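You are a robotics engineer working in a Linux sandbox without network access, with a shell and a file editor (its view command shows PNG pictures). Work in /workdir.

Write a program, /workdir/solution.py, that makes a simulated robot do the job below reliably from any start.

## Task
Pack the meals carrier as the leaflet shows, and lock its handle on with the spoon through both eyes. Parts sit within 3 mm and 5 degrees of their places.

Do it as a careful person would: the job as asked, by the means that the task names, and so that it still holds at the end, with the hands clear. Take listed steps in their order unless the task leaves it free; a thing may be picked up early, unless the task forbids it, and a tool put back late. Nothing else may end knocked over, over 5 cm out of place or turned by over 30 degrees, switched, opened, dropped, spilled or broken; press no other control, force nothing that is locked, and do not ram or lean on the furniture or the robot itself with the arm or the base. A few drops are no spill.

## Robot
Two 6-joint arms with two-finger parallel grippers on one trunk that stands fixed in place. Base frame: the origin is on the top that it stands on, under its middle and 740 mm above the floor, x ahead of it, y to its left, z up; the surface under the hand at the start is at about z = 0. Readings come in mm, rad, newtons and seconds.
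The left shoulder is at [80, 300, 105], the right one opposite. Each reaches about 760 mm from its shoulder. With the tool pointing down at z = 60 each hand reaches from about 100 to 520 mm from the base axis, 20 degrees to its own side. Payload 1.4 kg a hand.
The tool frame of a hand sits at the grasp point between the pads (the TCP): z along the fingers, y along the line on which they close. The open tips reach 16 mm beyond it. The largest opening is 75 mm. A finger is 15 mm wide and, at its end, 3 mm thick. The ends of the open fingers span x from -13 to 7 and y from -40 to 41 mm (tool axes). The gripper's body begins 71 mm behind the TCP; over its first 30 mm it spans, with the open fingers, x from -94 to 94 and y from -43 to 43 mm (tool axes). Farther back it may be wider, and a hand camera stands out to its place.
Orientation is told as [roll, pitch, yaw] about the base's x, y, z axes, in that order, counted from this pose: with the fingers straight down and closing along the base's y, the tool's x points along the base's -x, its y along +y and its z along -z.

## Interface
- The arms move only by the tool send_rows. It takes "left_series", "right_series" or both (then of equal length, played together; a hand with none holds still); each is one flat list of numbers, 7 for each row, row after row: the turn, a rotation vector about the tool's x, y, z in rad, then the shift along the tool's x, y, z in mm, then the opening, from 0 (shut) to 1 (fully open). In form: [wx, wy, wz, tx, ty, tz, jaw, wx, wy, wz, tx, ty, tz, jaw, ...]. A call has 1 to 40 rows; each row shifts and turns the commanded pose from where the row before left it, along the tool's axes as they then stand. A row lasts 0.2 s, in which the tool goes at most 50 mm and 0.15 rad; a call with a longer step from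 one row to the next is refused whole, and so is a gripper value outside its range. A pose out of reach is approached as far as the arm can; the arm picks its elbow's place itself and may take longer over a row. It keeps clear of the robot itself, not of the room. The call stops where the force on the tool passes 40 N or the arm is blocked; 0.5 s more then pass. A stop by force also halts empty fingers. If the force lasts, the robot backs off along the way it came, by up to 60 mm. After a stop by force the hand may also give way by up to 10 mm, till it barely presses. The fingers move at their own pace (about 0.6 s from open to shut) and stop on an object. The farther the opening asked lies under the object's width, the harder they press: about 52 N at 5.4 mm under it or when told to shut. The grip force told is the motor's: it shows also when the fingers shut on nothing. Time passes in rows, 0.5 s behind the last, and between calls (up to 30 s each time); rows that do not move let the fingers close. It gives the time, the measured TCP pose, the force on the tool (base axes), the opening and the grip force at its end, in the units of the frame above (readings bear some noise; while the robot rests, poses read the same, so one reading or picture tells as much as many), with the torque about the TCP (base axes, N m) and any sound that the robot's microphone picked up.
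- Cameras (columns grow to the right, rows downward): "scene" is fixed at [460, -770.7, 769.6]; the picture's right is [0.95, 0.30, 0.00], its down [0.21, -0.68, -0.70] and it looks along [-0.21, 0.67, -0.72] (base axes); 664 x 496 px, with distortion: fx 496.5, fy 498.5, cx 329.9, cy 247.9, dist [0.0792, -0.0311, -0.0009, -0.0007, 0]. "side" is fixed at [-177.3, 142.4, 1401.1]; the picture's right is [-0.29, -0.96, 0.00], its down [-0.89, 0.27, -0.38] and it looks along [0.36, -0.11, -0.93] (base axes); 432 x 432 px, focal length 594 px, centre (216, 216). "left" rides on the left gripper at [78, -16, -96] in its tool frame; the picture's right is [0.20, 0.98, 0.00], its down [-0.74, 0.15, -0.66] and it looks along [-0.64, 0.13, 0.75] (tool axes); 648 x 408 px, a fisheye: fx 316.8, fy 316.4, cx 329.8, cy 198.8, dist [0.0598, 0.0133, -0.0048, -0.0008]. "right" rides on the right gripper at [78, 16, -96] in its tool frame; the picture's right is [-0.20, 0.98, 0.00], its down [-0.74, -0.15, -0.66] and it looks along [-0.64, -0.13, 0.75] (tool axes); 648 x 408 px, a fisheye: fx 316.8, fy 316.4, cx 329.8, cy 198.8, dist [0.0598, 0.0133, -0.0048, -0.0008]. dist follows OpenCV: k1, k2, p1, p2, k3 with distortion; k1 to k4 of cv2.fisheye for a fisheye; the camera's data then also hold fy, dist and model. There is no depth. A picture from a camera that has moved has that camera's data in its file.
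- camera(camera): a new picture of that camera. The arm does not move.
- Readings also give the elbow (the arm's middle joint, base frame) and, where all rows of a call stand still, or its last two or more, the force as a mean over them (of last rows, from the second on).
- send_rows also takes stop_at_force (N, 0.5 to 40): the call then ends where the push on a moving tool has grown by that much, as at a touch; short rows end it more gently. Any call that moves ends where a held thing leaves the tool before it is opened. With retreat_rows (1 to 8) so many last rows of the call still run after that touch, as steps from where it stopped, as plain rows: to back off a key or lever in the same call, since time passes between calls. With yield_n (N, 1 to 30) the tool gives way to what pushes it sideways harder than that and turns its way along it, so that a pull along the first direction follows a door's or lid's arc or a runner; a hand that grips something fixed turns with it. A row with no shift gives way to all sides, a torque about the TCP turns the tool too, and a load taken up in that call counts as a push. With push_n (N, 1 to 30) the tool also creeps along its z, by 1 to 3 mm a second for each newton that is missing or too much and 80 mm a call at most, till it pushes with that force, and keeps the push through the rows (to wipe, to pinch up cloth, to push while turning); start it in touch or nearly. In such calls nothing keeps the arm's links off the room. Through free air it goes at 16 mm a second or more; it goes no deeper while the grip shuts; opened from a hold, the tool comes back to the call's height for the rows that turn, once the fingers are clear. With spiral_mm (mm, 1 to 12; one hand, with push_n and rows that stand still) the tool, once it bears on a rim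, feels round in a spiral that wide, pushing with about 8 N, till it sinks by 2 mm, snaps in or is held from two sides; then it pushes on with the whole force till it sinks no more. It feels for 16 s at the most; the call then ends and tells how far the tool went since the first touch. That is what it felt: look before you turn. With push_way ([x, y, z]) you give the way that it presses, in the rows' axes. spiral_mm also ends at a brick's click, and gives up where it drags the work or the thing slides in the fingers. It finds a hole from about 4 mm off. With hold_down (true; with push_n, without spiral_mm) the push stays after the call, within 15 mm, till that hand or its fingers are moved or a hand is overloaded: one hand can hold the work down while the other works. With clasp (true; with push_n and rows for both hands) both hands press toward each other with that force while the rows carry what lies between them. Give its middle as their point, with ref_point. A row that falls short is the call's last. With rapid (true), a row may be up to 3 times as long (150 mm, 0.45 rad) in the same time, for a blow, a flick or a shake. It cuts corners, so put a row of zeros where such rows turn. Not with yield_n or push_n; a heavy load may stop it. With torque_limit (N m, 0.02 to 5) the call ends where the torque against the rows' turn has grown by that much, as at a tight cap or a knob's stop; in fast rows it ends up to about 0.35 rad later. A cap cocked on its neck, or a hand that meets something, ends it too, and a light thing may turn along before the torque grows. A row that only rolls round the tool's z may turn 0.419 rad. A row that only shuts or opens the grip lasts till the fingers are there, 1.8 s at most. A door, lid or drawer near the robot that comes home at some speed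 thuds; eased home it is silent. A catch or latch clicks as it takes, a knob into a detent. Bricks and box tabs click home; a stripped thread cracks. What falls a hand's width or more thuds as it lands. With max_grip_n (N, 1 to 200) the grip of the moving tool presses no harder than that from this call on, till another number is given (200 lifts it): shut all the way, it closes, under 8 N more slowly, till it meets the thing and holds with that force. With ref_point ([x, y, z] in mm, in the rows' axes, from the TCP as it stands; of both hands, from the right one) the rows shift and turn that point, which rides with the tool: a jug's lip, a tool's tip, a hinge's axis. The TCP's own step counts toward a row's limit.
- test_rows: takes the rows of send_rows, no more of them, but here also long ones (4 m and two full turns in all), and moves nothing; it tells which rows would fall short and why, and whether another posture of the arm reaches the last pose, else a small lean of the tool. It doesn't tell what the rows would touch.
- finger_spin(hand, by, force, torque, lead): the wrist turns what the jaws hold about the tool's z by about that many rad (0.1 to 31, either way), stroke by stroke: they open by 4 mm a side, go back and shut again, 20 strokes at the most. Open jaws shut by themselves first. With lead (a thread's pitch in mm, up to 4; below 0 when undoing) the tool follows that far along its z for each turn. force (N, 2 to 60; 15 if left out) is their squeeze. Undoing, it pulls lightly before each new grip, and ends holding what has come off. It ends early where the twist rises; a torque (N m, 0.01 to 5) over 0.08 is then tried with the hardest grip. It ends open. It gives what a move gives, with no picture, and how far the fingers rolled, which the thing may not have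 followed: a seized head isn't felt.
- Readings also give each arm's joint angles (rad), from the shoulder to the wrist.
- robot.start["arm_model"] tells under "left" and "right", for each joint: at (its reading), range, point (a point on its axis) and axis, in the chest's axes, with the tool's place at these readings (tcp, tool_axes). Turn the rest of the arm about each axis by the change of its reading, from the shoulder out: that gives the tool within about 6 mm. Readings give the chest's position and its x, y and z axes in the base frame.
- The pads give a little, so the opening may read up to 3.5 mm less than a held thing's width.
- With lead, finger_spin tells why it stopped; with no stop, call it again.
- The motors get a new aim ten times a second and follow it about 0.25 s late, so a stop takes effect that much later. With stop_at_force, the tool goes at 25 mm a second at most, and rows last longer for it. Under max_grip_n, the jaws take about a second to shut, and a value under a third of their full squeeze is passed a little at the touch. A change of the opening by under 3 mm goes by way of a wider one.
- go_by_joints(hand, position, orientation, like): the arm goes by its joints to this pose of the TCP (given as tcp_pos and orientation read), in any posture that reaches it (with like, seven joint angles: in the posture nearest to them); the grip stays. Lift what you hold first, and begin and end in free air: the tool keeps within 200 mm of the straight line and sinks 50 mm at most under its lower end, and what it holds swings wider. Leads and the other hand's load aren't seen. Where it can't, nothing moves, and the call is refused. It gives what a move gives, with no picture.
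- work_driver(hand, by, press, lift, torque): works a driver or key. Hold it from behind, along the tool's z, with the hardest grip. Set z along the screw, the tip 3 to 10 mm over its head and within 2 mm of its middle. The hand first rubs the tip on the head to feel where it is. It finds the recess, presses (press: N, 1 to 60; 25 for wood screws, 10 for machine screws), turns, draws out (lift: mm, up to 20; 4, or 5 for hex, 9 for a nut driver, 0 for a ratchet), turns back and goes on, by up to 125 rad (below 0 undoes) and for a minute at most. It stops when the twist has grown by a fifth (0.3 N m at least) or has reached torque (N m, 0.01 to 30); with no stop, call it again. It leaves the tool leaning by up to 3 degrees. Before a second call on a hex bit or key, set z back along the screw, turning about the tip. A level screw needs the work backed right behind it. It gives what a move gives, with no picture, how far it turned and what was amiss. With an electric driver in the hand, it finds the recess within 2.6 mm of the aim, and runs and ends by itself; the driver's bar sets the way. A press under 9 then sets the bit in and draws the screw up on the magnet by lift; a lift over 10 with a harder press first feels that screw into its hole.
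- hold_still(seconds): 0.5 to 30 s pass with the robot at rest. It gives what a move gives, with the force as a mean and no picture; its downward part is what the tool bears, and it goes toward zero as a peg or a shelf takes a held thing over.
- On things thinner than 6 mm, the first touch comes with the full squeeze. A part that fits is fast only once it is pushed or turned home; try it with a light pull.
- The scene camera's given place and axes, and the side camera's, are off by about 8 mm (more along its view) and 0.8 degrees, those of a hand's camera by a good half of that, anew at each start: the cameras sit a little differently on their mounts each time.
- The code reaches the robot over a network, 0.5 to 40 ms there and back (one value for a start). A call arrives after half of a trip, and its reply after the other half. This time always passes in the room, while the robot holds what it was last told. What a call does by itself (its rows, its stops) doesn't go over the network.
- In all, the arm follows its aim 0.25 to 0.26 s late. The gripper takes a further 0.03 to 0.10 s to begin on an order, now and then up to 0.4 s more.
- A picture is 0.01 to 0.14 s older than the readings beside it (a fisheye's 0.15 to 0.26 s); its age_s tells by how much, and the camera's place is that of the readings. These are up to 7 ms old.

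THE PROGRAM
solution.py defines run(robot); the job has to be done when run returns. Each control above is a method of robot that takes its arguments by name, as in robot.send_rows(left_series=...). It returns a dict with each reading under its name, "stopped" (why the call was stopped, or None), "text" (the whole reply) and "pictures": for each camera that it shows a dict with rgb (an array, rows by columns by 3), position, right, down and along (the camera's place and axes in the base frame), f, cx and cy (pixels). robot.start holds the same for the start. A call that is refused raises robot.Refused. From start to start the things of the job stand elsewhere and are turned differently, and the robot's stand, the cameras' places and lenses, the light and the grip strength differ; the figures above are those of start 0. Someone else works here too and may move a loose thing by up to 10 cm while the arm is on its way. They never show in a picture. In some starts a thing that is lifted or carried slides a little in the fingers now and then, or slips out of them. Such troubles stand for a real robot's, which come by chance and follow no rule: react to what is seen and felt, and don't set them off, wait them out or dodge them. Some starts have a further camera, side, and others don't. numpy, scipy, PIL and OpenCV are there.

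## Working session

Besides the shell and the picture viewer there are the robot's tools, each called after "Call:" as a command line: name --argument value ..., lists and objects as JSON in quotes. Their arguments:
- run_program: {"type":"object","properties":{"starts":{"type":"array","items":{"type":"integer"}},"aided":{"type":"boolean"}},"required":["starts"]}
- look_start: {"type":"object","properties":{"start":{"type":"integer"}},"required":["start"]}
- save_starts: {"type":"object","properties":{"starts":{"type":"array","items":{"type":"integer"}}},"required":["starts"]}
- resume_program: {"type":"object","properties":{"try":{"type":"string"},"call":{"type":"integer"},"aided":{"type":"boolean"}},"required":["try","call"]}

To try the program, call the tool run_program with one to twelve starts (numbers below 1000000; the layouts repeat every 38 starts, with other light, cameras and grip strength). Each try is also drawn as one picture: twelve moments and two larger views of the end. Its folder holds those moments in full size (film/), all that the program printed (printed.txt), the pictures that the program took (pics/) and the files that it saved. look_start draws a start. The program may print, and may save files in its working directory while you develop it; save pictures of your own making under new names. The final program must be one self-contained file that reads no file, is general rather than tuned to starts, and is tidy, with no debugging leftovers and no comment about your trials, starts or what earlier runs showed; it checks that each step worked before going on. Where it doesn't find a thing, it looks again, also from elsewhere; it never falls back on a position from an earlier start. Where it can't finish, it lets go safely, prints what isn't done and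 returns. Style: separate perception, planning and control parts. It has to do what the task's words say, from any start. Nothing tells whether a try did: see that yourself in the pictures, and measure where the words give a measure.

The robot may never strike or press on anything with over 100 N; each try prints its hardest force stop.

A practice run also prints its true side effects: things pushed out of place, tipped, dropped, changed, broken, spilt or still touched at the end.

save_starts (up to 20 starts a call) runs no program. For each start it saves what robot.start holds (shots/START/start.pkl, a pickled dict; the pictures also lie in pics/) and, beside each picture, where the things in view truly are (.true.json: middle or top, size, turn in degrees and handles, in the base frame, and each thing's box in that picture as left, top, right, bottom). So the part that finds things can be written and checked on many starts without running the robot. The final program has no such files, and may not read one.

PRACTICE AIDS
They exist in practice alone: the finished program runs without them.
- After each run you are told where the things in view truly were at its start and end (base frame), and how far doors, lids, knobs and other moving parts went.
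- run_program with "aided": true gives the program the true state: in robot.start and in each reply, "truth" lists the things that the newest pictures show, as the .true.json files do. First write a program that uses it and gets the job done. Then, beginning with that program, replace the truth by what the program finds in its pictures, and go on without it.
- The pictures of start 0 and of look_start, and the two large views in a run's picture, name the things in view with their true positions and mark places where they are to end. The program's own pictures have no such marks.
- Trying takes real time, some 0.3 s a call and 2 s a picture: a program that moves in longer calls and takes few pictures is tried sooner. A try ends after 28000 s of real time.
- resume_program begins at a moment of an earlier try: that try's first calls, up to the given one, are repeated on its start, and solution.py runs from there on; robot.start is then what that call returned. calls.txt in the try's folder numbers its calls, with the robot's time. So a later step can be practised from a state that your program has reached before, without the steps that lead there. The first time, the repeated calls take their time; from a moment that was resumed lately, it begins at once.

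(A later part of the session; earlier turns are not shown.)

```bash
cd /workdir && cat src/20_models.py src/30_pictures.py
```

```text
# =============================================================================
# Models: the shapes of the parts and of the robot
# =============================================================================

SKIN = 0.2  # solids hide this much less than they fill, so that their own edges stay in view


class Hull:
    """A convex solid."""

    def __init__(self, corners):
        planes = np.unique(ConvexHull(corners).equations.round(6), axis=0)
        self.normals, self.offsets = planes[:, :3].T, planes[:, 3]

    def distance(self, points):
        return (points @ self.normals + self.offsets).max(-1)

    def hides(self, points, eye):
        rate = (eye - points) @ self.normals + 1e-9
        t = -(points @ self.normals + self.offsets + SKIN) / rate
        return np.where(rate < 0, t, 0).max(1, initial=0) < np.where(rate > 0, t, 1).min(1, initial=1)


class Box(Hull):
    def __init__(self, xs, ys, zs):
        corners = np.array(list(itertools.product(xs, ys, zs)), float)
        super().__init__(corners)
        self.middle, self.half = corners.mean(0), np.ptp(corners, axis=0) / 2

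    def distance(self, points):
        excess = np.abs(points - self.middle) - self.half
        return np.linalg.norm(np.maximum(excess, 0), axis=-1) + np.minimum(excess.max(-1), 0)


class Tube:
    """An upright tube, or a full cylinder if it has no bore."""

    def __init__(self, radius, bottom, top, bore=-np.inf):
        self.radius, self.bottom, self.top, self.bore = radius, bottom, top, bore

    def distance(self, points):
        r, z = np.hypot(points[..., 0], points[..., 1]), points[..., 2]
        a, b = np.maximum(r - self.radius, self.bore - r), np.maximum(z - self.top, self.bottom - z)
        return np.hypot(np.maximum(a, 0), np.maximum(b, 0)) + np.minimum(np.maximum(a, b), 0)

    def hides(self, points, eye):
        ray = eye - points + 1e-9
        ends = (np.array([self.bottom + SKIN, self.top - SKIN]) - points[:, 2:]) / ray[:, 2:]
        first, last = np.clip(np.sort(ends, axis=1), 0, 1).T
        nearest = np.clip(-(points * ray)[:, :2].sum(1) / (ray * ray)[:, :2].sum(1), first, last)
        r = [np.linalg.norm((points + t[:, None] * ray)[:, :2], axis=1) for t in (nearest, first, last)]
        return (first < last) & (r[0] < self.radius - SKIN) & (np.maximum(r[1], r[2]) > self.bore + SKIN)


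class Shape:
    """A rigid thing: edge points with tangents, the solids that fill it, and its footprint's radius."""

    def __init__(self, edges, solids, radius, symmetry=0.0):
        edges = np.vstack(edges)
        self.points, self.tangents = edges[:, :3], edges[:, 3:]
        self.solids, self.radius = solids, radius
        self.symmetry = symmetry  # the least turn that leaves it looking the same; 0 if round

    def distance(self, points):
        return np.min([solid.distance(points) for solid in self.solids], axis=0)

    def hides(self, points, eye):
        return np.any([solid.hides(points, eye) for solid in self.solids], axis=0)


def ellipse(x, a, b, z, angles):
    c, s = np.cos(angles), np.sin(angles)
    return np.c_[x + a * c, b * s, z + 0 * c, unit(np.c_[-a * s, b * c, 0 * c])]


def circle(radius, z, count):
    return ellipse(0, radius, radius, z, np.arange(count) * 2 * np.pi / count)


def polyline(corners, counts):
    """So many edge points on each side; one count more than sides closes the line."""
    corners, sides = np.array(corners, float), []
    for a, b, count in zip(corners, np.roll(corners, -1, 0), counts):
        inset = min(0.3, 1.5 / np.linalg.norm(b - a))
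        t = np.linspace(inset, 1 - inset, count)[:, None]
        sides.append(np.c_[a + t * (b - a), np.tile(unit(b - a), (count, 1))])
    return np.vstack(sides)


def flat_polyline(corners, z, counts):
    return polyline([(x, y, z) for x, y in corners], counts)


def twice(edges):
    """The edges and their copy after half a turn."""
    return np.vstack([edges, edges * (-1, -1, 1, -1, -1, 1)])


TIN_RADIUS, TIN_BORE, TIN_HEIGHT, TIN_FOOT = 52.0, 49.65, 47.0, 5.5
TIN_FLOOR, FOOD_LEVEL, PICKLE_LEVEL = 5.0, 25.0, 20.0
STRAP_INSIDE, STRAP_OUTSIDE, STRAP_TOP = 57.1, 60.1, 221.0
EYE_BOTTOM, EYE_TOP = 202.0, 208.0
SPOON_TIP, SPOON_BOWL, SPOON_BOTTOM, SPOON_TOP = -104.0, 83.0, 24.0, 26.4


def tin_shape(level):
    edges = [circle(TIN_RADIUS, TIN_HEIGHT, 72), circle(TIN_BORE, TIN_HEIGHT, 72), circle(TIN_RADIUS, TIN_FOOT, 36)]
    return Shape(edges, [Tube(TIN_RADIUS, TIN_FOOT, TIN_HEIGHT, TIN_BORE), Tube(TIN_BORE, 0, level)], TIN_RADIUS)


def frame_shape():
    edges, solids = [circle(56, 9.5, 72), circle(50.6, 9.5, 48)], [Tube(56, 0, 9.5, 50.6), Tube(56, 0, 4)]
    strap = [(-10, 10), (-10, 213), (-5, STRAP_TOP), (5, STRAP_TOP), (10, 213), (10, 10)]
    eye = [(-6.2, EYE_BOTTOM), (6.2, EYE_BOTTOM), (6.2, EYE_TOP), (-6.2, EYE_TOP)]
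    for x in (STRAP_INSIDE, STRAP_OUTSIDE):
        edges.append(twice(polyline([(x, y, z) for y, z in strap], (24, 3, 3, 3, 24))))
        edges.append(twice(polyline([(x, y, z) for y, z in eye], (4, 2, 4, 2))))
    for xs in ((STRAP_INSIDE, STRAP_OUTSIDE), (-STRAP_INSIDE, -STRAP_OUTSIDE)):
        solids += [Box(xs, (-10, 10), (0, EYE_BOTTOM)), Box(xs, (-6.2, 6.2), (EYE_TOP, STRAP_TOP)),
                   Box(xs, (-10, -6.2), (0, 213)), Box(xs, (6.2, 10), (0, 213))]
    return Shape(edges, solids, 61, np.pi)


def handle_shape():
    plate = [(10, -38), (10, -16), (70, -16), (70, 16), (10, 16), (10, 38), (-10, 38)]
    slot = [(55.45, -11.4), (61.6, -11.4), (61.6, 11.4), (55.45, 11.4)]
    edges = [twice(flat_polyline(plate, 3, (5, 14, 8, 14, 5, 4))), twice(flat_polyline(slot, 3, (2, 5, 2, 5)))]
    solids = [Box((-70, 70), (-16, 16), (0, 3)), Box((-10, 10), (-38, 38), (0, 3)),
              Box((-8, 8), (-23, 23), (44, 60)), Box((-3, 3), (-35, 35), (48, 56)),
              Box((-3, 3), (30, 37), (0, 52)), Box((-3, 3), (-37, -30), (0, 52))]
    return Shape(edges, solids, 72, np.pi)


def spoon_shape():
    shank = [(60, 4.5), (-94, 4.5), (SPOON_TIP, 1.8), (SPOON_TIP, -1.8), (-94, -4.5), (60, -4.5)]
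    edges = [flat_polyline(shank, SPOON_TOP, (30, 3, 2, 3, 30)),
             ellipse(SPOON_BOWL, 21, 14.5, 26.6, np.linspace(-2.6, 2.6, 24))]
    zs = (SPOON_BOTTOM, SPOON_TOP)
    return Shape(edges, [Box((SPOON_TIP, 62), (-4.5, 4.5), zs), Box((64, 102), (-13, 13), zs)], 104, 2 * np.pi)


def rest_shape():
    top = flat_polyline([(47, -20), (57, -20), (57, 20), (47, 20)], SPOON_BOTTOM, (3, 8, 3, 8))
    base = flat_polyline([(60, -20), (60, 20), (-60, 20)], 5, (8, 24))
    solids = [Box((-60, 60), (-20, 20), (0, 5)), Box((47, 57), (-20, 20), (0, SPOON_BOTTOM)),
              Box((-57, -47), (-20, 20), (0, SPOON_BOTTOM))]
    return Shape([twice(top), twice(base)], solids, 64, np.pi)


def leaflet_shape():
    face = [(-210.4, -96, 5), (210.4, -96, 5), (210.4, 54, 266), (-210.4, 54, 266)]
    stand = [(x, y, 0) for x in (-210.4, 210.4) for y in (-96, 96)]
    return Shape([polyline(face, (50, 40, 50, 40))], [Hull(face + stand)], 232, 2 * np.pi)


SHAPES = {
    "frame": frame_shape(),
    "rice tin": tin_shape(FOOD_LEVEL),
    "dal tin": tin_shape(FOOD_LEVEL),
    "curry tin": tin_shape(FOOD_LEVEL),
    "empty tin": tin_shape(TIN_FLOOR),
    "cup": Shape([circle(23.8, 27, 40), circle(22.9, 27, 40)],
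                 [Tube(23.8, 0, 27, 22.9), Tube(23.8, 0, PICKLE_LEVEL)], 24),
    "lid": Shape([circle(53.4, 7.5, 80), circle(18, 24, 28)], [Tube(53.4, 4, 7.5), Tube(18, 0, 24)], 54),
    "handle": handle_shape(),
    "spoon": spoon_shape(),
    "rest": rest_shape(),
    "leaflet": leaflet_shape(),
}
TINS = ("rice tin", "dal tin", "curry tin", "empty tin")
PACKING_ORDER = TINS + ("cup", "lid", "handle", "spoon")
PARTS = ("frame",) + PACKING_ORDER
MAST = Shape([circle(48, 45, 8)], [Tube(54, 0, 140), Tube(34, 0, 1500)], 54)

# A finger in tool axes, y counted from its pad.
FINGER_OUTLINE = [(8.24, 19.1, -46.15), (8.36, 9.76, -24.15), (8.04, 6.06, -14.15), (8.16, 4.29, -4.15),
                  (8.21, 1.41, 11.35), (7.6, -1.17, 11.35), (-2.66, -1.25, 11.35), (-16.61, -1.15, -4.15),
                  (-34.87, 0.16, -24.15), (-47.55, 1.0, -38.15)]
# Its cross-sections: z, back and front x, thickness.
FINGER_SECTIONS = np.array([(-66, -90, 10, 25), (-50, -88, 10, 24), (-44, -62, 9, 20), (-36, -47, 9, 16),
                            (-22, -35, 9, 11), (-10, -24, 8, 7), (0, -15, 8, 5), (7, -12, 8, 4), (14, -9, 8, 4)])
FINGER = Hull([(x, y, z) for z, back, front, thick in FINGER_SECTIONS
               for x in (back - 1, front + 1.5) for y in (-2.5, thick + 1)])
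RAIL = Box((-96, 8), (-48, 48), (-88, -66))


def finger_edges():
    edges = polyline(FINGER_OUTLINE, (8, 4, 4, 5, 3, 4, 6, 6, 4)) + (0, FULL_GAP / 2, 0, 0, 0, 0)
    edges = np.vstack([edges, edges * (1, -1, 1, 1, -1, 1)])
    return edges[:, :3], edges[:, 3:]


def gripper_hides(points, eye, gap):
    """Which points, in tool axes, the fingers and their rail hide from an eye."""
    hidden = RAIL.hides(points, eye)
    for mirror in ((1, 1, 1), (1, -1, 1)):
        hidden |= FINGER.hides(points * mirror - (0, gap / 2, 0), eye * mirror - (0, gap / 2, 0))
    return hidden


def camera_mount(hand):
    s = SIDE[hand]
    axes = [[0.2029 * s, 0.9792, 0], [-0.7386, 0.1531 * s, -0.6565], [-0.6428, 0.1332 * s, 0.7544]]
    return pose(rot(rotvec(np.transpose(axes))), (78.2, -16.2 * s, -96.7))


# Balls are rows of x, y, z and radius.
FINGER_BALLS = np.array([(x, thick / 2, z, thick / 2) for z, back, front, thick in FINGER_SECTIONS
                         for x in np.linspace(back + thick / 2, front - thick / 2, 4)])
LINK_BALLS = (
    np.array([(0, 0, -60, 50), (20, 0, 0, 50)]),
    np.array([(0, 0, z, 36) for z in (55, 100, 145, 190)] + [(0, 0, 230, 44), (0, 0, 264, 48)]),
    np.array([(-50, 0, 40, 46)] + [(-60, 0, z, 36) for z in (80, 120, 160, 200)] + [(-60, 0, 245, 44)]),
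    np.array([(-50, 0, 25, 34), (-45, 0, 74, 36), (-80, 0, 74, 36)]),
    np.array([(0, 0, 0, 38), (0, 0, 35, 33), (0, 0, 60, 32)]),
)
RAIL_BALLS = np.array([(x, y, -78, 9) for x in np.linspace(-87, -7, 7) for y in np.linspace(-36, 36, 6)])
CAMERA_BALLS = np.array([(86, -18, -106, 22)] + [(x, -0.18 * (x + 15), -111, 8) for x in range(-10, 70, 12)])


def moved_balls(T, balls):
    return np.concatenate([apply(T, balls[:, :3]), balls[:, 3:]], axis=1)


def finger_balls(tool, gap):
    balls = FINGER_BALLS + (0, gap / 2, 0, 0)
    return moved_balls(tool, np.vstack([balls, balls * (1, -1, 1, 1)]))


def palm_balls(hand, tool):
    return moved_balls(tool, np.vstack([RAIL_BALLS, CAMERA_BALLS * (1, SIDE[hand], 1, 1)]))


def link_balls(links):
    return np.vstack([moved_balls(T, balls) for T, balls in zip(links, LINK_BALLS)])


def balls_hide(balls, points, eye):
    ray, centres = points - eye, balls[:, :3] - eye
    length = np.linalg.norm(ray, axis=1, keepdims=True)
    ahead = ray @ centres.T / length
    t = np.clip(ahead, 0, length)
    return ((centres**2).sum(1) - 2 * t * ahead + t**2 < balls[:, 3] ** 2).any(1)


# =============================================================================
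# Perception: pictures and the fit of a shape to their edges
# =============================================================================

EDGE_BINS = 12
GLOW = 0.7  # pixels by which a bright face overlaps a black one


class Picture:
    """One camera image, with its lens and its edge maps."""

    def __init__(self, data):
        self.rgb = np.ascontiguousarray(data["rgb"])
        self.height, self.width = self.rgb.shape[:2]
        self.focal = np.array([data["f"], data.get("fy", data["f"])])
        self.centre = np.array([data["cx"], data["cy"]]) - 0.5
        self.dist = data.get("dist")
        self.fisheye = data.get("model") == "fisheye"
        axes = np.array([data["right"], data["down"], data["along"]], float).T
        left, _, right = np.linalg.svd(axes)
        self.told_pose = pose(left @ right, data["position"])
        mix = np.array([[0.33, 0.34, 0.33], [-1.0, 1.3, -0.3], [0.4, 0.3, -0.7]], np.float32)
        self.tones = cv2.transform(self.rgb.astype(np.float32), mix)
        self._distances = None

    def project(self, points):
        """Pixels of points given in the camera's axes."""
        xy, z = points[..., :2], points[..., 2:]
        if self.fisheye:
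            r = np.maximum(np.linalg.norm(xy, axis=-1, keepdims=True), 1e-9)
            angle = np.minimum(np.arctan2(r, z), 1.7)
            a, (k1, k2, k3, k4) = angle**2, self.dist[:4]
            xy = xy / r * angle * (1 + a * (k1 + a * (k2 + a * (k3 + a * k4))))
        else:
            xy = np.clip(xy / np.maximum(z, 1.0), -1.2, 1.2)
            if self.dist is not None:
                k1, k2, p1, p2, k3 = self.dist
                x, y = xy[..., 0], xy[..., 1]
                a = x * x + y * y
                k = 1 + a * (k1 + a * (k2 + a * k3))
                xy = np.stack([x * k + 2 * p1 * x * y + p2 * (a + 2 * x * x),
                               y * k + 2 * p2 * x * y + p1 * (a + 2 * y * y)], -1)
        return xy * self.focal + self.centre

    def contains(self, pixels, border=4):
        u, v = pixels[..., 0], pixels[..., 1]
        return (u > border) & (u < self.width - 1 - border) & (v > border) & (v < self.height - 1 - border)

    def sample(self, image, pixels):
        return cv2.remap(image, pixels.astype(np.float32), None, cv2.INTER_LINEAR,
                         borderMode=cv2.BORDER_REPLICATE)

    def colours(self, points):
        return self.sample(self.rgb, self.project(points)[None])[0].astype(float)

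    @property
    def distances(self):
        """For each edge direction, the distance of every pixel to the nearest such edge."""
        if self._distances is None:
            smooth = cv2.GaussianBlur(self.tones, (0, 0), 1.0)
            gain = 100 / (cv2.GaussianBlur(self.tones[..., 0], (0, 0), 3) + 25)
            gx, gy = cv2.Sobel(smooth, -1, 1, 0), cv2.Sobel(smooth, -1, 0, 1)
            xx, yy, xy = (gx * gx).sum(2), (gy * gy).sum(2), (gx * gy).sum(2)
            angle, size = 0.5 * np.arctan2(2 * xy, xx - yy), np.sqrt(xx + yy) * gain
            edges = cv2.Canny((size * np.cos(angle)).astype(np.int16), (size * np.sin(angle)).astype(np.int16),
                              18, 34, L2gradient=True) > 0
            self._distances = np.array([
                cv2.distanceTransform(
                    (~(edges & (np.abs(wrap(angle - k * np.pi / EDGE_BINS, np.pi)) < 0.33))).astype(np.uint8),
                    cv2.DIST_L2, 3)
                for k in range(EDGE_BINS)])
        return self._distances

    def edge_distance(self, pixels, normals):
        bins = np.rint(np.arctan2(normals[..., 1], normals[..., 0]) / np.pi * EDGE_BINS).astype(int) % EDGE_BINS
        u = np.clip(pixels[..., 0] + 0.5, 0, self.width - 1).astype(int)
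        v = np.clip(pixels[..., 1] + 0.5, 0, self.height - 1).astype(int)
        return np.where(self.contains(pixels, 0), self.distances[bins, v, u], 99.0)

    def edges_across(self, pixels, normals, spread):
        """Offset along each normal of the most likely edge, its strength and its signed contrast."""
        offsets = np.arange(-7, 7.01, 0.5)
        along = normals[:, ::-1] * (1, -1)
        grid = pixels[:, None] + offsets[:, None] * normals[:, None]
        profile = sum(self.sample(self.tones, grid + k * along[:, None]) for k in (-2, -1, 0, 1, 2)) / 5
        level = profile[..., 0]
        slope = np.linalg.norm(profile[:, 2:] - profile[:, :-2], axis=2)
        slope = (slope[:, :-2] + 2 * slope[:, 1:-1] + slope[:, 2:]) / 4
        before, here, after = slope[:, :-2], slope[:, 1:-1], slope[:, 2:]
        peak = (here > before) & (here >= after)
        place = offsets[3:-3] + 0.25 * (after - before) / np.maximum(2 * here - before - after, 1e-6) * peak
        strength = here * 100 / (level.mean(1, keepdims=True) + 25)
        merit = np.where(peak, np.log(np.clip(strength - 2.0, 1e-3, 25)) - 0.5 * (place / spread) ** 2, -1e9)
        rows, best = np.arange(len(pixels)), merit.argmax(1)
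        low, high = level[rows, best + 1], level[rows, best + 5]
        return place[rows, best], strength[rows, best] * peak[rows, best], (high - low) / (high + low + 10)


class Outline:
    """A shape's edge points as one picture shows them, with their change under a twist of the shape."""

    def __init__(self, picture, seen_pose, points, tangents):
        R, inside = seen_pose[:3, :3], apply(seen_pose, points)
        self.pixels = picture.project(inside)
        by_shift = np.stack([picture.project(inside + 0.01 * R[:, k]) - self.pixels for k in range(3)], -1) * 100
        self.flow = np.concatenate([by_shift, np.cross(points[:, None], by_shift)], -1)
        self.normals = unit(np.einsum("nij,nj->ni", by_shift, tangents))[:, ::-1] * (1, -1)
        self.across = np.einsum("ni,nij->nj", self.normals, self.flow)


class Fit:
    """A shape matched to a picture's edges, starting from a Gaussian belief about its pose."""

    def __init__(self, picture, expected, covariance, visible_edges, rng):
        self.picture, self.expected, self.visible_edges = picture, expected, visible_edges
        values, vectors = np.linalg.eigh(covariance)
        self.root = vectors * np.sqrt(np.maximum(values, 1e-14))
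        self.support, self.merit, self.count = 0.0, -np.inf, 0
        self.points, self.tangents = visible_edges(expected)
        if len(self.points) >= 16:
            for start in self._coarse_starts(rng):
                self._refine(start)

    def _pose_at(self, z):
        return self.expected @ exp_twist(self.root @ z)

    def _coarse_starts(self, rng):
        """Promising poses, in units of the belief's spread, by an annealed random search."""
        stride = max(1, len(self.points) // 90)
        points, tangents = self.points[::stride], self.tangents[::stride]

        def search(mean, root, count):
            outline = Outline(self.picture, self._pose_at(mean), points, tangents)
            flow = outline.flow @ self.root
            reach = np.sqrt(np.mean(np.sum((flow @ root) ** 2, axis=(1, 2))))
            steps = rng.standard_normal((count, 6)) @ root.T
            pixels = outline.pixels + (steps @ flow.reshape(-1, 6).T).reshape(count, -1, 2)
            distance = self.picture.edge_distance(pixels, outline.normals)
            score = np.maximum(0, 1 - distance / np.clip(0.4 * reach, 2.5, 9)).mean(1)
            return mean + steps[np.argsort(0.004 * np.sum((mean + steps) ** 2, 1) - score)], flow, reach

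        starts = [np.zeros(6)]
        if search(starts[0], np.eye(6), 1)[2] < 1.2:
            return starts
        ranked, flow, reach = search(starts[0], 1.3 * np.eye(6), 3000)
        for _ in range(3):
            mean, root = ranked[0], 0.45 * np.eye(6)
            apart = np.linalg.norm((ranked - mean) @ flow.reshape(-1, 6).T, axis=1) / np.sqrt(len(flow))
            ranked = ranked[apart > 0.4 * reach]
            for _ in range(5):
                elite, _, left = search(mean, root, 300)
                mean = elite[:12].mean(0)
                root = np.linalg.cholesky(np.cov(elite[:24].T) + 0.12 * root @ root.T)
                if left < 2.0:
                    break
            starts.append(mean)
        return starts

    def _refine(self, z):
        """Robust Gauss-Newton steps; the result is kept if it is the best so far."""
        points, tangents = self.visible_edges(self._pose_at(z)) if z.any() else (self.points, self.tangents)
        if len(points) < 16:
            return
        glow = GLOW
        share = min(1.0, 30 / len(points)) / 0.35**2
        for spread in (2.0, 1.5, 1.1, 0.9, 0.8, 0.7):
            outline = Outline(self.picture, self._pose_at(z), points, tangents)
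            offset, strength, contrast = self.picture.edges_across(outline.pixels, outline.normals, spread)
            trust = np.clip((strength - 2.0) / 5.0, 0, 1)
            weight = share * trust * np.maximum(0, 1 - ((offset + glow * contrast) / (2 * spread)) ** 2) ** 2
            # Bright faces look a little larger than they are: that glow is a seventh unknown.
            J = np.c_[outline.across @ self.root, -contrast]
            target = offset + J[:, :6] @ z
            prior = np.diag([1, 1, 1, 1, 1, 1, 6.0])
            solution = np.linalg.solve(J.T * weight @ J + prior, J.T * weight @ target + prior[6] * GLOW)
            z, glow = solution[:6], solution[6]
        residual = target - J @ solution
        hits = np.clip(strength - 2.0, 0, 1.5) / 1.5 * np.exp(-0.5 * (residual / 0.7) ** 2)
        support = hits.sum() / max(len(points), 0.8 * len(self.points))
        merit = support - 0.004 * z @ z
        if merit > self.merit:
            J = np.c_[outline.across, -contrast]
            A, b = J.T * weight @ J, J.T * weight @ target
            A[6, 6] += prior[6, 6]
            b[6] += prior[6, 6] * GLOW
            self.information = A[:6, :6] - np.outer(A[:6, 6], A[6, :6]) / A[6, 6]
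            self.pull = b[:6] - A[:6, 6] * b[6] / A[6, 6]
            self.support, self.merit, self.count = support, merit, len(points)
            self.surprise, self.pose = np.linalg.norm(z), self._pose_at(z)
            self.dbg = (points, outline, offset, residual, weight / share, contrast, glow, hits)  # DEV
```

```bash
cd /workdir && cat src/40_belief.py src/42_sight.py
```

```text
# =============================================================================
# Perception: one Kalman filter over the arms' errors, the cameras and the parts
# =============================================================================

LINK_MASSES = ((0.15, (0, 0, 0)), (1.47, (0, 0, 130)), (0.98, (-54, 0, 121)),
               (0.47, (0, 0, 60)), (0.40, (0, 0, 36)), (0.70, (0, 0, 80)))
# A joint is off its reading by an offset, by flex and play under its load, and by slack that comes and goes.
ERROR_MEAN = 1e-3 * np.array([[0] * 6, [0, 0.45, 0.45, 3, 3, 3], [0, 0, 0, 1.8, 1.8, 0], [0] * 6]).ravel()
SLACK = 1e-3 * np.array([1, 1.2, 1.2, 2.5, 2.5, 2.5])
ERROR_SPREAD = np.r_[1e-3 * np.array([6, 6, 12, 45, 45, 45, 0, 0.5, 0.5, 3, 3, 0, 0, 1, 1, 1.5, 1.5, 0]), SLACK]
MOUNT_SPREAD = (2.7, 2.7, 4.8, 0.005, 0.005, 0.005)
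FIT_NOISE = np.diag(np.square([0.15, 0.15, 0.2, 0.002, 0.002, 0.001]))

# The bounds of free travel, and by how much more an arm may be off while it is not gauged.
Room = namedtuple("Room", "right left far floor slop")
UNSEEN_ROOM = Room(right=-430, left=430, far=550, floor=STRAP_TOP + 20, slop=15)


def on_table(shift_spread, turn_spread=0.0):
    """The spread of something that can only slide and turn on its support."""
    return shift_spread, shift_spread, 0.0, 0.0, 0.0, turn_spread


def error_terms(hand, q):
    """The matrix that turns an arm's error parameters into joint angles."""
    links, twists, torque = link_poses(hand, q), joint_twists(hand, q), np.zeros(6)
    for k, (mass, centre) in enumerate(LINK_MASSES):
        weight = -9.81 * mass * UP
        torque[:k + 1] += (np.r_[weight, np.cross(apply(links[k], centre), weight)] @ twists)[:k + 1] / 1000
    return np.hstack([np.eye(6), np.diag(torque), np.diag(np.tanh(torque / 0.05)), np.eye(6)])


class Belief:
    """A tree of uncertain poses with their joint covariance. The root, None, is the table."""

    def __init__(self, readings):
        self.parent, self.local, self.slot = {}, {}, {}
        self.covariance = np.zeros((0, 0))
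        self.errors = {hand: ERROR_MEAN.copy() for hand in HANDS}
        self.joints = {hand: q for hand, (q, _) in readings.items()}
        self.gap, self.terms = {}, {}
        self.room = UNSEEN_ROOM
        for hand in HANDS:
            self.parent.update({hand + " base": None, hand: hand + " base", hand + " camera": hand})
            self.local.update({hand + " base": pose(), hand + " camera": camera_mount(hand)})
        self.doubt_all()
        self.track(readings)

    def doubt_all(self):
        """Keep the estimates, but trust them no more than before the first picture."""
        for name in self.things:
            self._reset(name, on_table(5, 0.03 if SHAPES[name].symmetry else 0))
        for hand in HANDS:
            base = hand + " base"
            self._reset(base, (3, 3, 3, 0.005, 0.005, 0.005))
            self._reset(hand, ERROR_SPREAD)
            self._reset(hand + " camera", MOUNT_SPREAD)
            # An arm is zeroed in the middle of its work space: there the offsets hardly displace the tool.
            middle = np.array([400, 300 * SIDE[hand], 110.0])
            twists = joint_twists(hand, solve_joints(hand, pose(FINGERS_DOWN, middle)))
            rows = np.zeros((6, len(self.covariance)))
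            rows[:, self.slot[base]] = adjoint(pose(p=middle))
            rows[:3, self.slot[hand][:6]] = -(adjoint(pose(p=-middle)) @ twists)[:3]
            self._substitute(self.slot[base], rows)

    def _reset(self, name, spread):
        if name not in self.slot:
            self.slot[name] = len(self.covariance) + np.arange(len(spread))
            self.covariance = np.pad(self.covariance, (0, len(spread)))
        self.covariance[self.slot[name]] = self.covariance[:, self.slot[name]] = 0
        self.loosen(name, spread)

    def _substitute(self, slot, rows):
        change = np.eye(len(self.covariance))
        change[slot] = rows
        self.covariance = change @ self.covariance @ change.T

    def put(self, name, local, spread, parent=None):
        """Forget what was known of a thing and believe it here, in its parent's axes."""
        self.parent[name], self.local[name] = parent, local
        self._reset(name, spread)

    def forget(self, name):
        self.parent.pop(name, None)

    def loosen(self, name, spread, about=None):
        """Admit that a thing may have moved, turning about its origin or another of its points."""
        noise = np.diag(np.square(spread))
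        if about is not None:
            noise = adjoint(pose(p=about)) @ noise @ adjoint(pose(p=about)).T
        self.covariance[np.ix_(self.slot[name], self.slot[name])] += noise

    def attach(self, name, parent):
        """From now on the thing moves with another parent."""
        self.local[name], rows = self.relation(parent, name)
        self.parent[name] = parent
        self._substitute(self.slot[name], rows)

    def track(self, readings):
        """Take new joint and jaw readings; motion renews the joints' slack."""
        for hand, (q, gap) in readings.items():
            moved = np.abs(q - self.joints[hand])
            kept, slack = np.exp(-moved / 0.15 - moved.max() / 0.6), self.slot[hand][-6:]
            self.errors[hand][-6:] *= kept
            self.covariance[slack] *= kept[:, None]
            self.covariance[:, slack] *= kept
            self.covariance[slack, slack] += (1 - kept**2) * SLACK**2
            self.joints[hand], self.gap[hand], self.terms[hand] = q, gap, error_terms(hand, q)

    def open_room(self):
        """Once all is found, the work place reaches about an arm's length to each side of the parts' middle."""
        ys = np.array([self.pose(name)[1, 3] for name in PARTS])
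        self.room = Room(right=min(UNSEEN_ROOM.right, ys.mean() - 560, ys.min() - 80),
                         left=max(UNSEEN_ROOM.left, ys.mean() + 540, ys.max() + 80), far=740, floor=50, slop=0)

    def imagine(self, **joints):
        """A copy to plan with, in which the named arms have other postures."""
        other = copy.copy(self)
        other.parent, other.local, other.gap = dict(self.parent), dict(self.local), dict(self.gap)
        other.joints = {**self.joints, **joints}
        return other

    def with_thing(self, name, local, parent=None):
        """A copy to plan with, in which a thing is elsewhere."""
        other = self.imagine()
        other.parent[name], other.local[name] = parent, local
        return other

    @property
    def readings(self):
        return {hand: (self.joints[hand], self.gap[hand]) for hand in HANDS}

    @property
    def things(self):
        return [name for name in SHAPES if name in self.parent]

    def held_by(self, hand):
        return next((name for name in self.things if self.parent[name] == hand), None)

    def bias(self, hand):
        return self.terms[hand] @ self.errors[hand]

    def links(self, hand, q):
        """True poses of the links and the tool when the joints read q."""
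        return [self.local[hand + " base"] @ T for T in link_poses(hand, q + self.bias(hand))]

    def joints_for(self, hand, tool):
        """The joint readings at which the tool truly has this pose, or None."""
        q = solve_joints(hand, inverse(self.local[hand + " base"]) @ tool)
        return None if q is None else q - self.bias(hand)

    def pose(self, name):
        if name is None:
            return pose()
        if name in HANDS:
            return self.links(name, self.joints[name])[-1]
        return self.pose(self.parent[name]) @ self.local[name]

    def _jacobian(self, name):
        J = np.zeros((6, len(self.covariance)))
        while name is not None:
            if name in HANDS:
                twists = joint_twists(name, self.joints[name] + self.bias(name))
                J[:, self.slot[name]] = adjoint(self.local[name + " base"]) @ twists @ self.terms[name]
            else:
                J[:, self.slot[name]] = adjoint(self.pose(name))
            name = self.parent[name]
        return J

    def relation(self, viewer, name):
        """A thing's pose in the viewer's axes, and how the state's errors twist it in its own."""
        T = self.pose(name)
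        return inverse(self.pose(viewer)) @ T, adjoint(inverse(T)) @ (self._jacobian(name) - self._jacobian(viewer))

    def absorb(self, H, information, pull, noise=FIT_NOISE):
        """Update by evidence about the twist H x, given in information form."""
        cross = self.covariance @ H.T
        gain = cross @ np.linalg.inv(np.eye(6) + information @ (H @ cross + noise))
        step = gain @ pull
        self.covariance -= gain @ information @ cross.T
        self.covariance = (self.covariance + self.covariance.T) / 2
        for name, slot in self.slot.items():
            if name in HANDS:
                self.errors[name] += step[slot]
            else:
                self.local[name] = self.local[name] @ exp_twist(step[slot])


# =============================================================================
# Perception: what a hand camera's picture adds to the belief
# =============================================================================

View = namedtuple("View", "hand picture readings")
GOOD_SUPPORT, LEAST_POINTS = 0.5, 24
RNG = np.random.default_rng(0)


def in_view(belief, hand, picture, points, but=()):
    """Which points, given in a hand camera's axes, its picture shows; the things named hide none."""
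    camera = belief.pose(hand + " camera")
    world, eye = apply(camera, points), camera[:3, 3]
    shown = picture.contains(picture.project(points)) & (points[:, 2] > 10) & ~MAST.hides(world, eye)
    for arm in HANDS:
        links = belief.links(arm, belief.joints[arm])
        to_tool = inverse(links[-1])
        shown &= ~gripper_hides(apply(to_tool, world), apply(to_tool, eye), belief.gap[arm])
        shown &= ~balls_hide(link_balls(links), world, eye)
        if arm != hand:
            shown &= ~balls_hide(palm_balls(arm, links[-1]), world, eye)
    for name in belief.things:
        if name not in but:
            to_thing = inverse(belief.pose(name))
            shown[shown] = ~SHAPES[name].hides(apply(to_thing, world[shown]), apply(to_thing, eye))
    return shown


def visible_edges(belief, hand, picture, name, seen_pose):
    shape = SHAPES[name]
    shown = in_view(belief, hand, picture, apply(seen_pose, shape.points), [name])
    shown &= ~shape.hides(shape.points, inverse(seen_pose)[:3, 3])
    return shape.points[shown], shape.tangents[shown]


def match(belief, view, name):
    """Fit a thing to a picture within the belief's spread."""
    expected, H = belief.relation(view.hand + " camera", name)
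    fit = Fit(view.picture, expected, H @ belief.covariance @ H.T + FIT_NOISE,
              lambda seen_pose: visible_edges(belief, view.hand, view.picture, name, seen_pose), RNG)
    return fit, H


def admit_disturbance(belief, name):
    """Allow for a slide in the fingers, or a nudge of something that stands."""
    if belief.parent[name] in HANDS:
        belief.loosen(name, (3, 3, 3, 0.08, 0.08, 0.05), about=inverse(belief.local[name])[:3, 3])
    else:
        belief.loosen(name, on_table(7, 0.12 if SHAPES[name].symmetry else 0))


def observe(belief, view, name):
    """Update the belief by a thing's edges: True if seen, False if missing, None if out of view."""
    fit, H = match(belief, view, name)
    if len(fit.points) < LEAST_POINTS:
        return None
    if fit.support < 0.88:
        doubt = copy.deepcopy(belief)
        admit_disturbance(doubt, name)
        wider, _ = match(doubt, view, name)
        if wider.support > max(fit.support + 0.1, GOOD_SUPPORT):
            admit_disturbance(belief, name)
            fit = wider
    DEV.fit(belief, view, name, fit)  # DEV
    if fit.support < GOOD_SUPPORT:
        return False
    belief.absorb(H, fit.information, fit.pull)
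    return True


def observe_fingers(belief, view):
    """The wide open fingers show how the camera sits on its hand."""
    if view.readings[view.hand][1] < FULL_GAP - 1:
        return
    expected, H = belief.relation(view.hand + " camera", view.hand)
    noise = np.diag(np.square([0.4, 0.2, 0.4, 0.002, 0.002, 0.002]))
    fit = Fit(view.picture, expected, H @ belief.covariance @ H.T + noise, lambda _: finger_edges(), RNG)
    if fit.support > 0.7:
        belief.absorb(H, fit.information, fit.pull, noise)
```

```bash
cd /workdir && cat src/44_finder.py src/50_planner.py
```

```text
# =============================================================================
# Perception: finding things on the table
# =============================================================================

CELL = 3.0
TABLE_CORNERS = np.array([(30.0, -690.0), (790.0, 790.0)])
# Redness and yellowness of what a thing holds or is made of, and how far above its foot that is seen.
TINTS = {"dal tin": (0.11, 0.27, 23), "curry tin": (0.33, 0.1, 22), "cup": (0.33, 0.06, 24),
         "rice tin": (0.01, 0.03, 25), "empty tin": (0, 0.02, 25), "lid": (0, 0.02, 8), "frame": (0, 0.02, 5)}
SEARCH_ORDER = ("dal tin", "curry tin", "cup", "leaflet", "rice tin", "empty tin", "frame", "spoon", "rest", "handle", "lid")


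def tint_match(rgb, name):
    red, green, blue = np.moveaxis(rgb.astype(np.float32), -1, 0)
    total, (redness, yellowness, _) = red + green + blue + 15, TINTS[name]
    miss = np.hypot((red - green) / total - redness, (green - blue) / total - yellowness)
    return np.exp(-0.5 * (miss / (0.05 + 0.2 * np.hypot(redness, yellowness))) ** 2)


class Overlay:
    """A picture laid over a grid on the table, to try a shape at every place at once."""

    def __init__(self, belief, view, corners):
        belief.track(view.readings)
        self.picture, self.to_camera = view.picture, inverse(belief.pose(view.hand + " camera"))
        xs, ys = (np.arange(low, high, CELL) for low, high in corners.T)
        self.places = np.stack(np.meshgrid(xs, ys, [0.0], indexing="ij"), -1)[:, :, 0]
        coarse = apply(self.to_camera, self.places[1::3, 1::3] + 20 * UP)
        shown = in_view(belief, view.hand, view.picture, coarse.reshape(-1, 3), set(SHAPES) - {"leaflet"})
        self.shown = cv2.resize(shown.reshape(coarse.shape[:2]).astype(np.float32), (len(ys), len(xs)))
        self.levels, self.maps = {}, {}

    def _level(self, z):
        """The pixels of the grid at a height, and their change along x, y and z."""
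        if z not in self.levels:
            here, above = (self.picture.project(apply(self.to_camera, self.places + height * UP)).astype(np.float32)
                           for height in (z, z + CELL))
            self.levels[z] = here, np.stack([*np.gradient(here, axis=(0, 1)), above - here])
        return self.levels[z]

    def _edges(self, z, tangent):
        """Where an edge of this direction stands out from its surroundings."""
        heading = round(np.arctan2(tangent[1], tangent[0]) / np.pi * EDGE_BINS) if abs(tangent[2]) < 0.99 else 0
        key = z, round(tangent[2], 1), heading % (2 * EDGE_BINS if tangent[2] else EDGE_BINS)
        if key not in self.maps:
            pixels, slopes = self._level(z)
            normals = np.tensordot(tangent.astype(np.float32), slopes, 1)[..., ::-1] * np.float32([1, -1])
            near = np.maximum(0, 1 - self.picture.edge_distance(pixels, normals).astype(np.float32) / 4.5)
            self.maps[key] = near - cv2.blur(near, (15, 15))
        return self.maps[key]

    def guesses(self, name, stances, allowed):
        """The two places where the thing fits best, each as score and pose."""
        shape = SHAPES[name]
        chosen = np.linspace(0, len(shape.points) - 1, 48).astype(int)
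        best, stance_at = np.full(self.shown.shape, -1, np.float32), np.zeros(self.shown.shape, int)
        for k, stance in enumerate(stances):
            total = np.zeros_like(best)
            for point, tangent in zip(apply(stance, shape.points[chosen]), shape.tangents[chosen] @ stance[:3, :3].T):
                cells = np.rint(point[:2] / CELL).astype(int)
                source, target = (tuple(slice(max(0, c), max(0, n + c)) for c, n in zip(sign * cells, total.shape))
                                  for sign in (1, -1))
                total[target] += self._edges(round(point[2]), tangent)[source]
            stance_at[total > best] = k
            best = np.maximum(best, total)
        window = (int(shape.radius / CELL) | 1,) * 2
        score = best / len(chosen) * np.minimum(1, 1.6 * cv2.blur(self.shown, window)) * allowed(self.places)
        if name in TINTS:
            colours = self.picture.sample(self.picture.rgb, self._level(TINTS[name][2])[0])
            score *= 0.2 + cv2.blur(tint_match(colours, name), window)
        for _ in range(2):
            cell = np.unravel_index(score.argmax(), score.shape)
            yield score[cell], pose(p=self.places[cell]) @ stances[stance_at[cell]]
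            score[np.linalg.norm(self.places - self.places[cell], axis=-1) < 30] = 0


def stances(name):
    """The ways a thing may stand at one place. The leaflet faces the robot."""
    shape = SHAPES[name]
    low, high = (-2.1, -1.05) if name == "leaflet" else (0, shape.symmetry + 1e-6)
    return [pose(rot_z(yaw)) for yaw in np.arange(low, high, 6 / shape.radius)]


def looks_right(belief, views, name):
    """Whether a thing has its colour, and a pale tin its filling."""
    if name not in TINTS:
        return True
    tints, signs = [], []
    for view in views:
        belief.track(view.readings)
        picture, seen_pose = view.picture, belief.relation(view.hand + " camera", name)[0]

        def shown(edges):
            return edges[in_view(belief, view.hand, picture, apply(seen_pose, edges[:, :3]), [name])
                         & ~SHAPES[name].solids[0].hides(edges[:, :3], inverse(seen_pose)[:3, 3])]

        face, floor = shown(circle(0.6 * SHAPES[name].radius, TINTS[name][2], 24)), shown(circle(TIN_BORE, 2.5, 36))
        floor = floor[(unit(floor[:, :3] - inverse(seen_pose)[:3, 3]) * unit(floor[:, :3])).sum(1) > 0.16]
        if len(face):
            tints += list(tint_match(picture.colours(apply(seen_pose, face[:, :3])), name))
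        if len(floor):
            signs += list(bareness(picture, seen_pose, floor))
    DEV.looks(name, tints, signs)  # DEV
    if name in ("rice tin", "empty tin") and (len(signs) < 6 or (np.median(signs) > 0) != (name == "empty tin")):
        return False
    return len(tints) >= 8 and np.mean(tints) > 0.3


def bareness(picture, seen_pose, floor):
    """Positive where a tin shows its floor's sharp edge, negative where bright rice hides the lower wall."""
    outline = Outline(picture, seen_pose, floor[:, :3], floor[:, 3:])
    offset, strength, _ = picture.edges_across(outline.pixels, outline.normals, 0.8)
    lower, upper = (picture.colours(apply(seen_pose, floor[:, :3] + height * UP)).sum(1) + 15 for height in (8, 27))
    return np.minimum(strength * (np.abs(offset) < 1.5), 12) / 6 - 1 - 6 * np.log(lower / upper)


def weigh(belief, views, name, guess):
    """Try a guess from the first view against all of them: its merit, and the belief that it leads to."""
    trial, showing, seen, expected = copy.deepcopy(belief), [], 0.0, 0.0
    trial.put(name, guess, on_table(25, 0.08 if SHAPES[name].symmetry else 0))
    for view in views:
        trial.track(view.readings)
        fit, H = match(trial, view, name)
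        share = len(fit.points) / len(SHAPES[name].points)
        if share > 0.15 and fit.support > GOOD_SUPPORT:
            trial.absorb(H, fit.information, fit.pull)
            showing.append(view)
        if not showing:
            return 0.0, None
        share *= min(1.0, 450 / np.linalg.norm(fit.expected[:3, 3])) ** 2
        seen, expected = seen + share * fit.support, expected + share
    return seen / (expected + 0.12) * looks_right(trial, showing, name), trial


def find(belief, views, name, corners=TABLE_CORNERS):
    """Search some views for a thing on the table, and believe in it if it is found."""
    scene = copy.deepcopy(belief)
    scene.forget(name)

    def allowed(places):
        others = [other for other in scene.things if other in TINTS and scene.parent[other] is None]
        return np.all([np.linalg.norm(places - scene.pose(other)[:3, 3], axis=-1) > SHAPES[other].radius + 10
                       for other in others], axis=0)

    guesses = [(score, guess, view) for view in views
               for score, guess in Overlay(scene, view, corners).guesses(name, stances(name), allowed)]
    guesses.sort(key=lambda entry: -entry[0])
    best, most, tried = None, 0.55, []
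    for score, guess, view in guesses:
        if len(tried) < 6 and most < 0.72 and score > 0.08 and sum(gap_between(guess, T)[0] < 25 for T in tried) < 2:
            tried.append(guess)
            merit, trial = weigh(scene, sorted(views, key=lambda other: (other is not view, other.hand != view.hand)), name, guess)
            DEV.guess(name, score, guess, merit)  # DEV
            if merit > most:
                best, most = trial, merit
    if best:
        best.track(belief.readings)
        vars(belief).update(vars(best))
    return best is not None


def map_table(belief, views):
    """Search the views for whatever is not known yet, and gauge the arms by all that is."""
    for view in views:
        observe_fingers(belief, view)
    for name in SEARCH_ORDER + SEARCH_ORDER[:3]:  # the first ones are sought before the arms are gauged
        if name not in belief.things:
            find(belief, views, name)
    # The first steps were linearised far from the truth: weigh all evidence anew from here.
    readings = belief.readings
    belief.doubt_all()
    for view in views:
        belief.track(view.readings)
        observe_fingers(belief, view)
        for name in SEARCH_ORDER:
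            if name in belief.things:
                observe(belief, view, name)
    belief.track(readings)
# =============================================================================
# Planning: free space and paths
# =============================================================================

HOME = np.array([0, -0.3, 1.3, 1.3, np.pi / 2, 0])
TRAVEL_MARGIN = 18.0
OUT_OF_RANGE = 40.0
LEAST_JOINT_MARGIN = 0.05


class Setback(Exception):
    """A step did not work out."""


def ball_gaps(these, those):
    """For each of these balls, the gap to the nearest of those."""
    return (cdist(these[:, :3], those[:, :3]) - those[:, 3]).min(1) - these[:, 3]


class Space:
    """The room that one arm, with what it holds, has to move in."""

    def __init__(self, belief, hand):
        self.belief, self.hand, self.load = belief, hand, belief.held_by(hand)
        things = [(name, SHAPES[name], belief.pose(name)) for name in belief.things if name != self.load]
        things.append(("mast", MAST, pose()))
        self.obstacles = [(name, shape, inverse(T)) for name, shape, T in things]
        self.footprints = np.array([(*T[:2, 3], shape.radius) for _, shape, T in things])
        self.others = np.vstack(self.balls(belief.joints[OTHER[hand]], OTHER[hand]))

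    def balls(self, q, hand):
        links = self.belief.links(hand, q)
        return finger_balls(links[-1], self.belief.gap[hand]), palm_balls(hand, links[-1]), link_balls(links)

    def keep_off(self, postures):
        """Also stay clear of the other arm in these postures, and of its load."""
        other, load = OTHER[self.hand], self.belief.held_by(OTHER[self.hand])
        for q in postures:
            self.others = np.vstack([self.others, *self.balls(q, other), self._load_balls(q, other, load)])

    def _load_balls(self, q, hand, load):
        if load is None:
            return np.zeros((0, 4))
        points = SHAPES[load].points[::2]
        balls = np.c_[points, np.full(len(points), 3.0)]
        return moved_balls(self.belief.links(hand, q)[-1] @ self.belief.local[load], np.vstack([balls, (0, 0, 3, 3)]))

    def gaps(self, q, touching=None):
        """The gap to each bound and obstacle. At close work the load is left out and the fingers may touch what is named."""
        fingers, palm, links = self.balls(q, self.hand)
        hand = np.vstack([fingers, palm, self._load_balls(q, self.hand, self.load if touching is None else None)])
        balls, room = np.vstack([hand, links[4:]]), self.belief.room
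        x, y, _, radius = balls.T
        bounds = [(hand[:, 2] - hand[:, 3]).min() - (room.floor if touching is None else -12),
                  (y - radius).min() - room.right, room.left - (y + radius).max(), room.far - (x + radius).max()]
        gaps = np.full(len(self.obstacles) + 2, OUT_OF_RANGE)
        gaps[-2:] = ball_gaps(balls, self.others).min() - 15, ball_gaps(hand, links[:12]).min() - 5
        near = cdist(self.footprints[:, :2], balls[:, :2]) - radius < self.footprints[:, 2:] + OUT_OF_RANGE
        for k in np.flatnonzero(near.any(1)):
            name, shape, to_shape = self.obstacles[k]
            near[k, :len(fingers)] &= name not in (touching or ())
            gaps[k] = (shape.distance(apply(to_shape, balls[near[k], :3])) - radius[near[k]]).min(initial=OUT_OF_RANGE)
        return np.concatenate([bounds, gaps - room.slop])

    def roomy(self, q):
        return joint_margin(q) > 0.08 and self.gaps(q).min() > TRAVEL_MARGIN

    def levelled(self, q):
        """The nearest posture in which the load is upright."""
        if self.load is None:
            return q
        hold = self.belief.local[self.load]
        T = self.belief.links(self.hand, q)[-1] @ hold
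        upright = rot(unit(np.cross(T[:3, 2], UP)) * tilt_of(T)) @ T[:3, :3]
        return self.belief.joints_for(self.hand, pose(upright, T[:3, 3]) @ inverse(hold))

    def _stretch(self, a, b, free):
        postures = []
        for t in np.linspace(0, 1, int(np.max(np.abs(b - a) / (0.04, 0.04, 0.05, 0.08, 0.08, 0.1))) + 2)[1:]:
            postures.append(self.levelled(a + t * (b - a)))
            if not free(postures[-1]):
                return None
        return postures

    def path(self, goal):
        """Closely spaced postures from the present one to the goal, by two random trees if need be."""
        start = self.belief.joints[self.hand]
        ends = [(q, self.gaps(q)) for q in (start, goal)]
        least = min(0.03, joint_margin(start) - 0.005)

        def free(q):
            # Near the ends an obstacle may be as close as it is there.
            margins = np.min([gaps - 1.5 + 40 * np.abs(q - end).max() for end, gaps in ends], 0) if q is not None else 0
            return joint_margin(q) > least and (self.gaps(q) > np.minimum(margins, TRAVEL_MARGIN)).all()

        trees = ([[start]], [[goal]])
        corners = [start, goal] if self._stretch(start, goal, free) else None
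        for count in range(600):
            if corners:
                return self._shortened(corners, free)
            via = self._via(start, goal, min(1.0, 0.15 + count / 80))
            if free(via):
                reached = []
                for tree in trees:
                    nearest = min(tree, key=lambda branch: np.abs(branch[-1] - via) @ (3, 3, 3, 1, 1, 1))
                    for branch in (tree[0],) if nearest is tree[0] else (tree[0], nearest):
                        if self._stretch(branch[-1], via, free):
                            tree.append(branch + [via])
                            reached.append(branch)
                            break
                if len(reached) == 2:
                    corners = reached[0] + [via] + reached[1][::-1]
        raise Setback(f"no free path for the {self.hand} arm")

    def _via(self, start, goal, spread):
        """A random posture between two others, mostly higher than they are."""
        q = start + RNG.uniform(0.5 - spread / 2, 0.5 + spread / 2) * (goal - start)
        q = q + spread * RNG.normal(size=6) * (0.35, 0.3, 0.3, 0.2, 0.2, 0.7)
        if self.load is None:
            q[1:5] += RNG.uniform(0, spread) * (HOME - q)[1:5]
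            return q
        q = self.belief.joints_for(self.hand, shift(z=RNG.uniform(0, 150 * spread)) @ self.belief.links(self.hand, q)[-1])
        return None if q is None else self.levelled(q)

    def _shortened(self, corners, free):
        postures, k = [], 0
        while k < len(corners) - 1:
            for far in range(len(corners) - 1, k, -1):
                stretch = self._stretch(corners[k], corners[far], free if far > k + 1 else lambda q: q is not None)
                if stretch:
                    break
            else:
                raise Setback(f"no free path for the {self.hand} arm")
            postures, k = postures + stretch, far
        return postures[:-1] + [corners[-1]]

    def way_cost(self, tools, touching, worst=np.inf):
        """How awkward it is to go straight through these tool poses; infinite if it can't be done."""
        between = (T for a, b in zip(tools, tools[1:]) for T in straight(a, b, 26)[:-1])
        cramp = tight = 0.0
        for batch in (tools, between):
            postures = []
            for tool in batch:
                q = self.belief.joints_for(self.hand, tool)
                if joint_margin(q) < LEAST_JOINT_MARGIN:
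                    return np.inf
                cramp = max(cramp, 2 * max(0, 1 - joint_margin(q) / 0.2) + 0.2 * q[5] ** 2 + 4 * max(0, q[1] - 0.6))
                postures.append(q)
            for q in postures[::-1]:
                gap = self.gaps(q, touching).min() if cramp + tight < worst else 0
                if gap < 3:
                    return np.inf
                tight = max(tight, 4 * max(0, 1 - gap / 22) ** 2)
        return cramp + tight

    def best_way(self, ways, grip, touching, least=np.inf):
        """Of several ways for a part, each a list of its poses, the least awkward one and its cost."""
        best = None
        for extra, way in ways:
            cost = extra + self.way_cost([T @ grip for T in way], touching, least - extra)
            if cost < least:
                best, least = way, cost
        return best, least


def viewpoints(space, point, distance, elevation, count):
    """Random free postures from which a hand's camera has a point in the clear part of its picture."""
    belief, hand, found = space.belief, space.hand, []
    for _ in range(12000):
        back = rot_z(RNG.uniform(0, 2 * np.pi)) @ rot_y(-RNG.uniform(*elevation))
        axes = back @ rot_y(-np.pi / 2) @ rot_z(RNG.uniform(0, 2 * np.pi))
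        camera = pose(axes @ rot_y(RNG.uniform(-0.6, 0.6)) @ rot_x(-RNG.uniform(0.1, 0.35)),
                      point + back[:, 0] * RNG.uniform(*distance))
        q = belief.joints_for(hand, camera @ inverse(belief.local[hand + " camera"]))
        if space.roomy(q) and abs(q[4] - np.pi / 2) < 1.1:
            found.append(q)
        if len(found) == count:
            break
    return found


def sharpness(belief, hand, picture, names, point):
    """The information that a hand camera's picture would give on how things lie to each other at a point."""
    covariance = 0.2**2 * np.eye(3)
    for name in names:
        T = belief.pose(name)
        seen_pose = inverse(belief.pose(hand + " camera")) @ T
        points, tangents = visible_edges(belief, hand, picture, name, seen_pose)
        information = np.diag(np.array([4, 4, 4, 0.02, 0.02, 0.02]) ** -2.0)
        if len(points) > LEAST_POINTS + 4:
            across = Outline(picture, seen_pose, points, tangents).across
            information += across.T @ across * 12 / (len(points) + 60)
        lever = T[:3, :3] @ adjoint(pose(p=-apply(inverse(T), point)))[:3]
        covariance += lever @ np.linalg.solve(information, lever.T)
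    return np.linalg.inv(covariance)


def watching_postures(space, picture, names, point):
    """Free postures, the best first, for a second view of how things lie to each other at a point."""
    belief, hand = space.belief, space.hand
    first_view = sharpness(belief, OTHER[hand], picture, names, point)

    def blur(q):
        information = 0.3 * first_view + sharpness(belief.imagine(**{hand: q}), hand, picture, names, point)
        return np.trace(np.linalg.inv(information)) * (1 + 0.15 * np.abs(q - belief.joints[hand]).max())

    return sorted(viewpoints(space, point, (140, 300), (0.3, 1.25), 90), key=blur)
```

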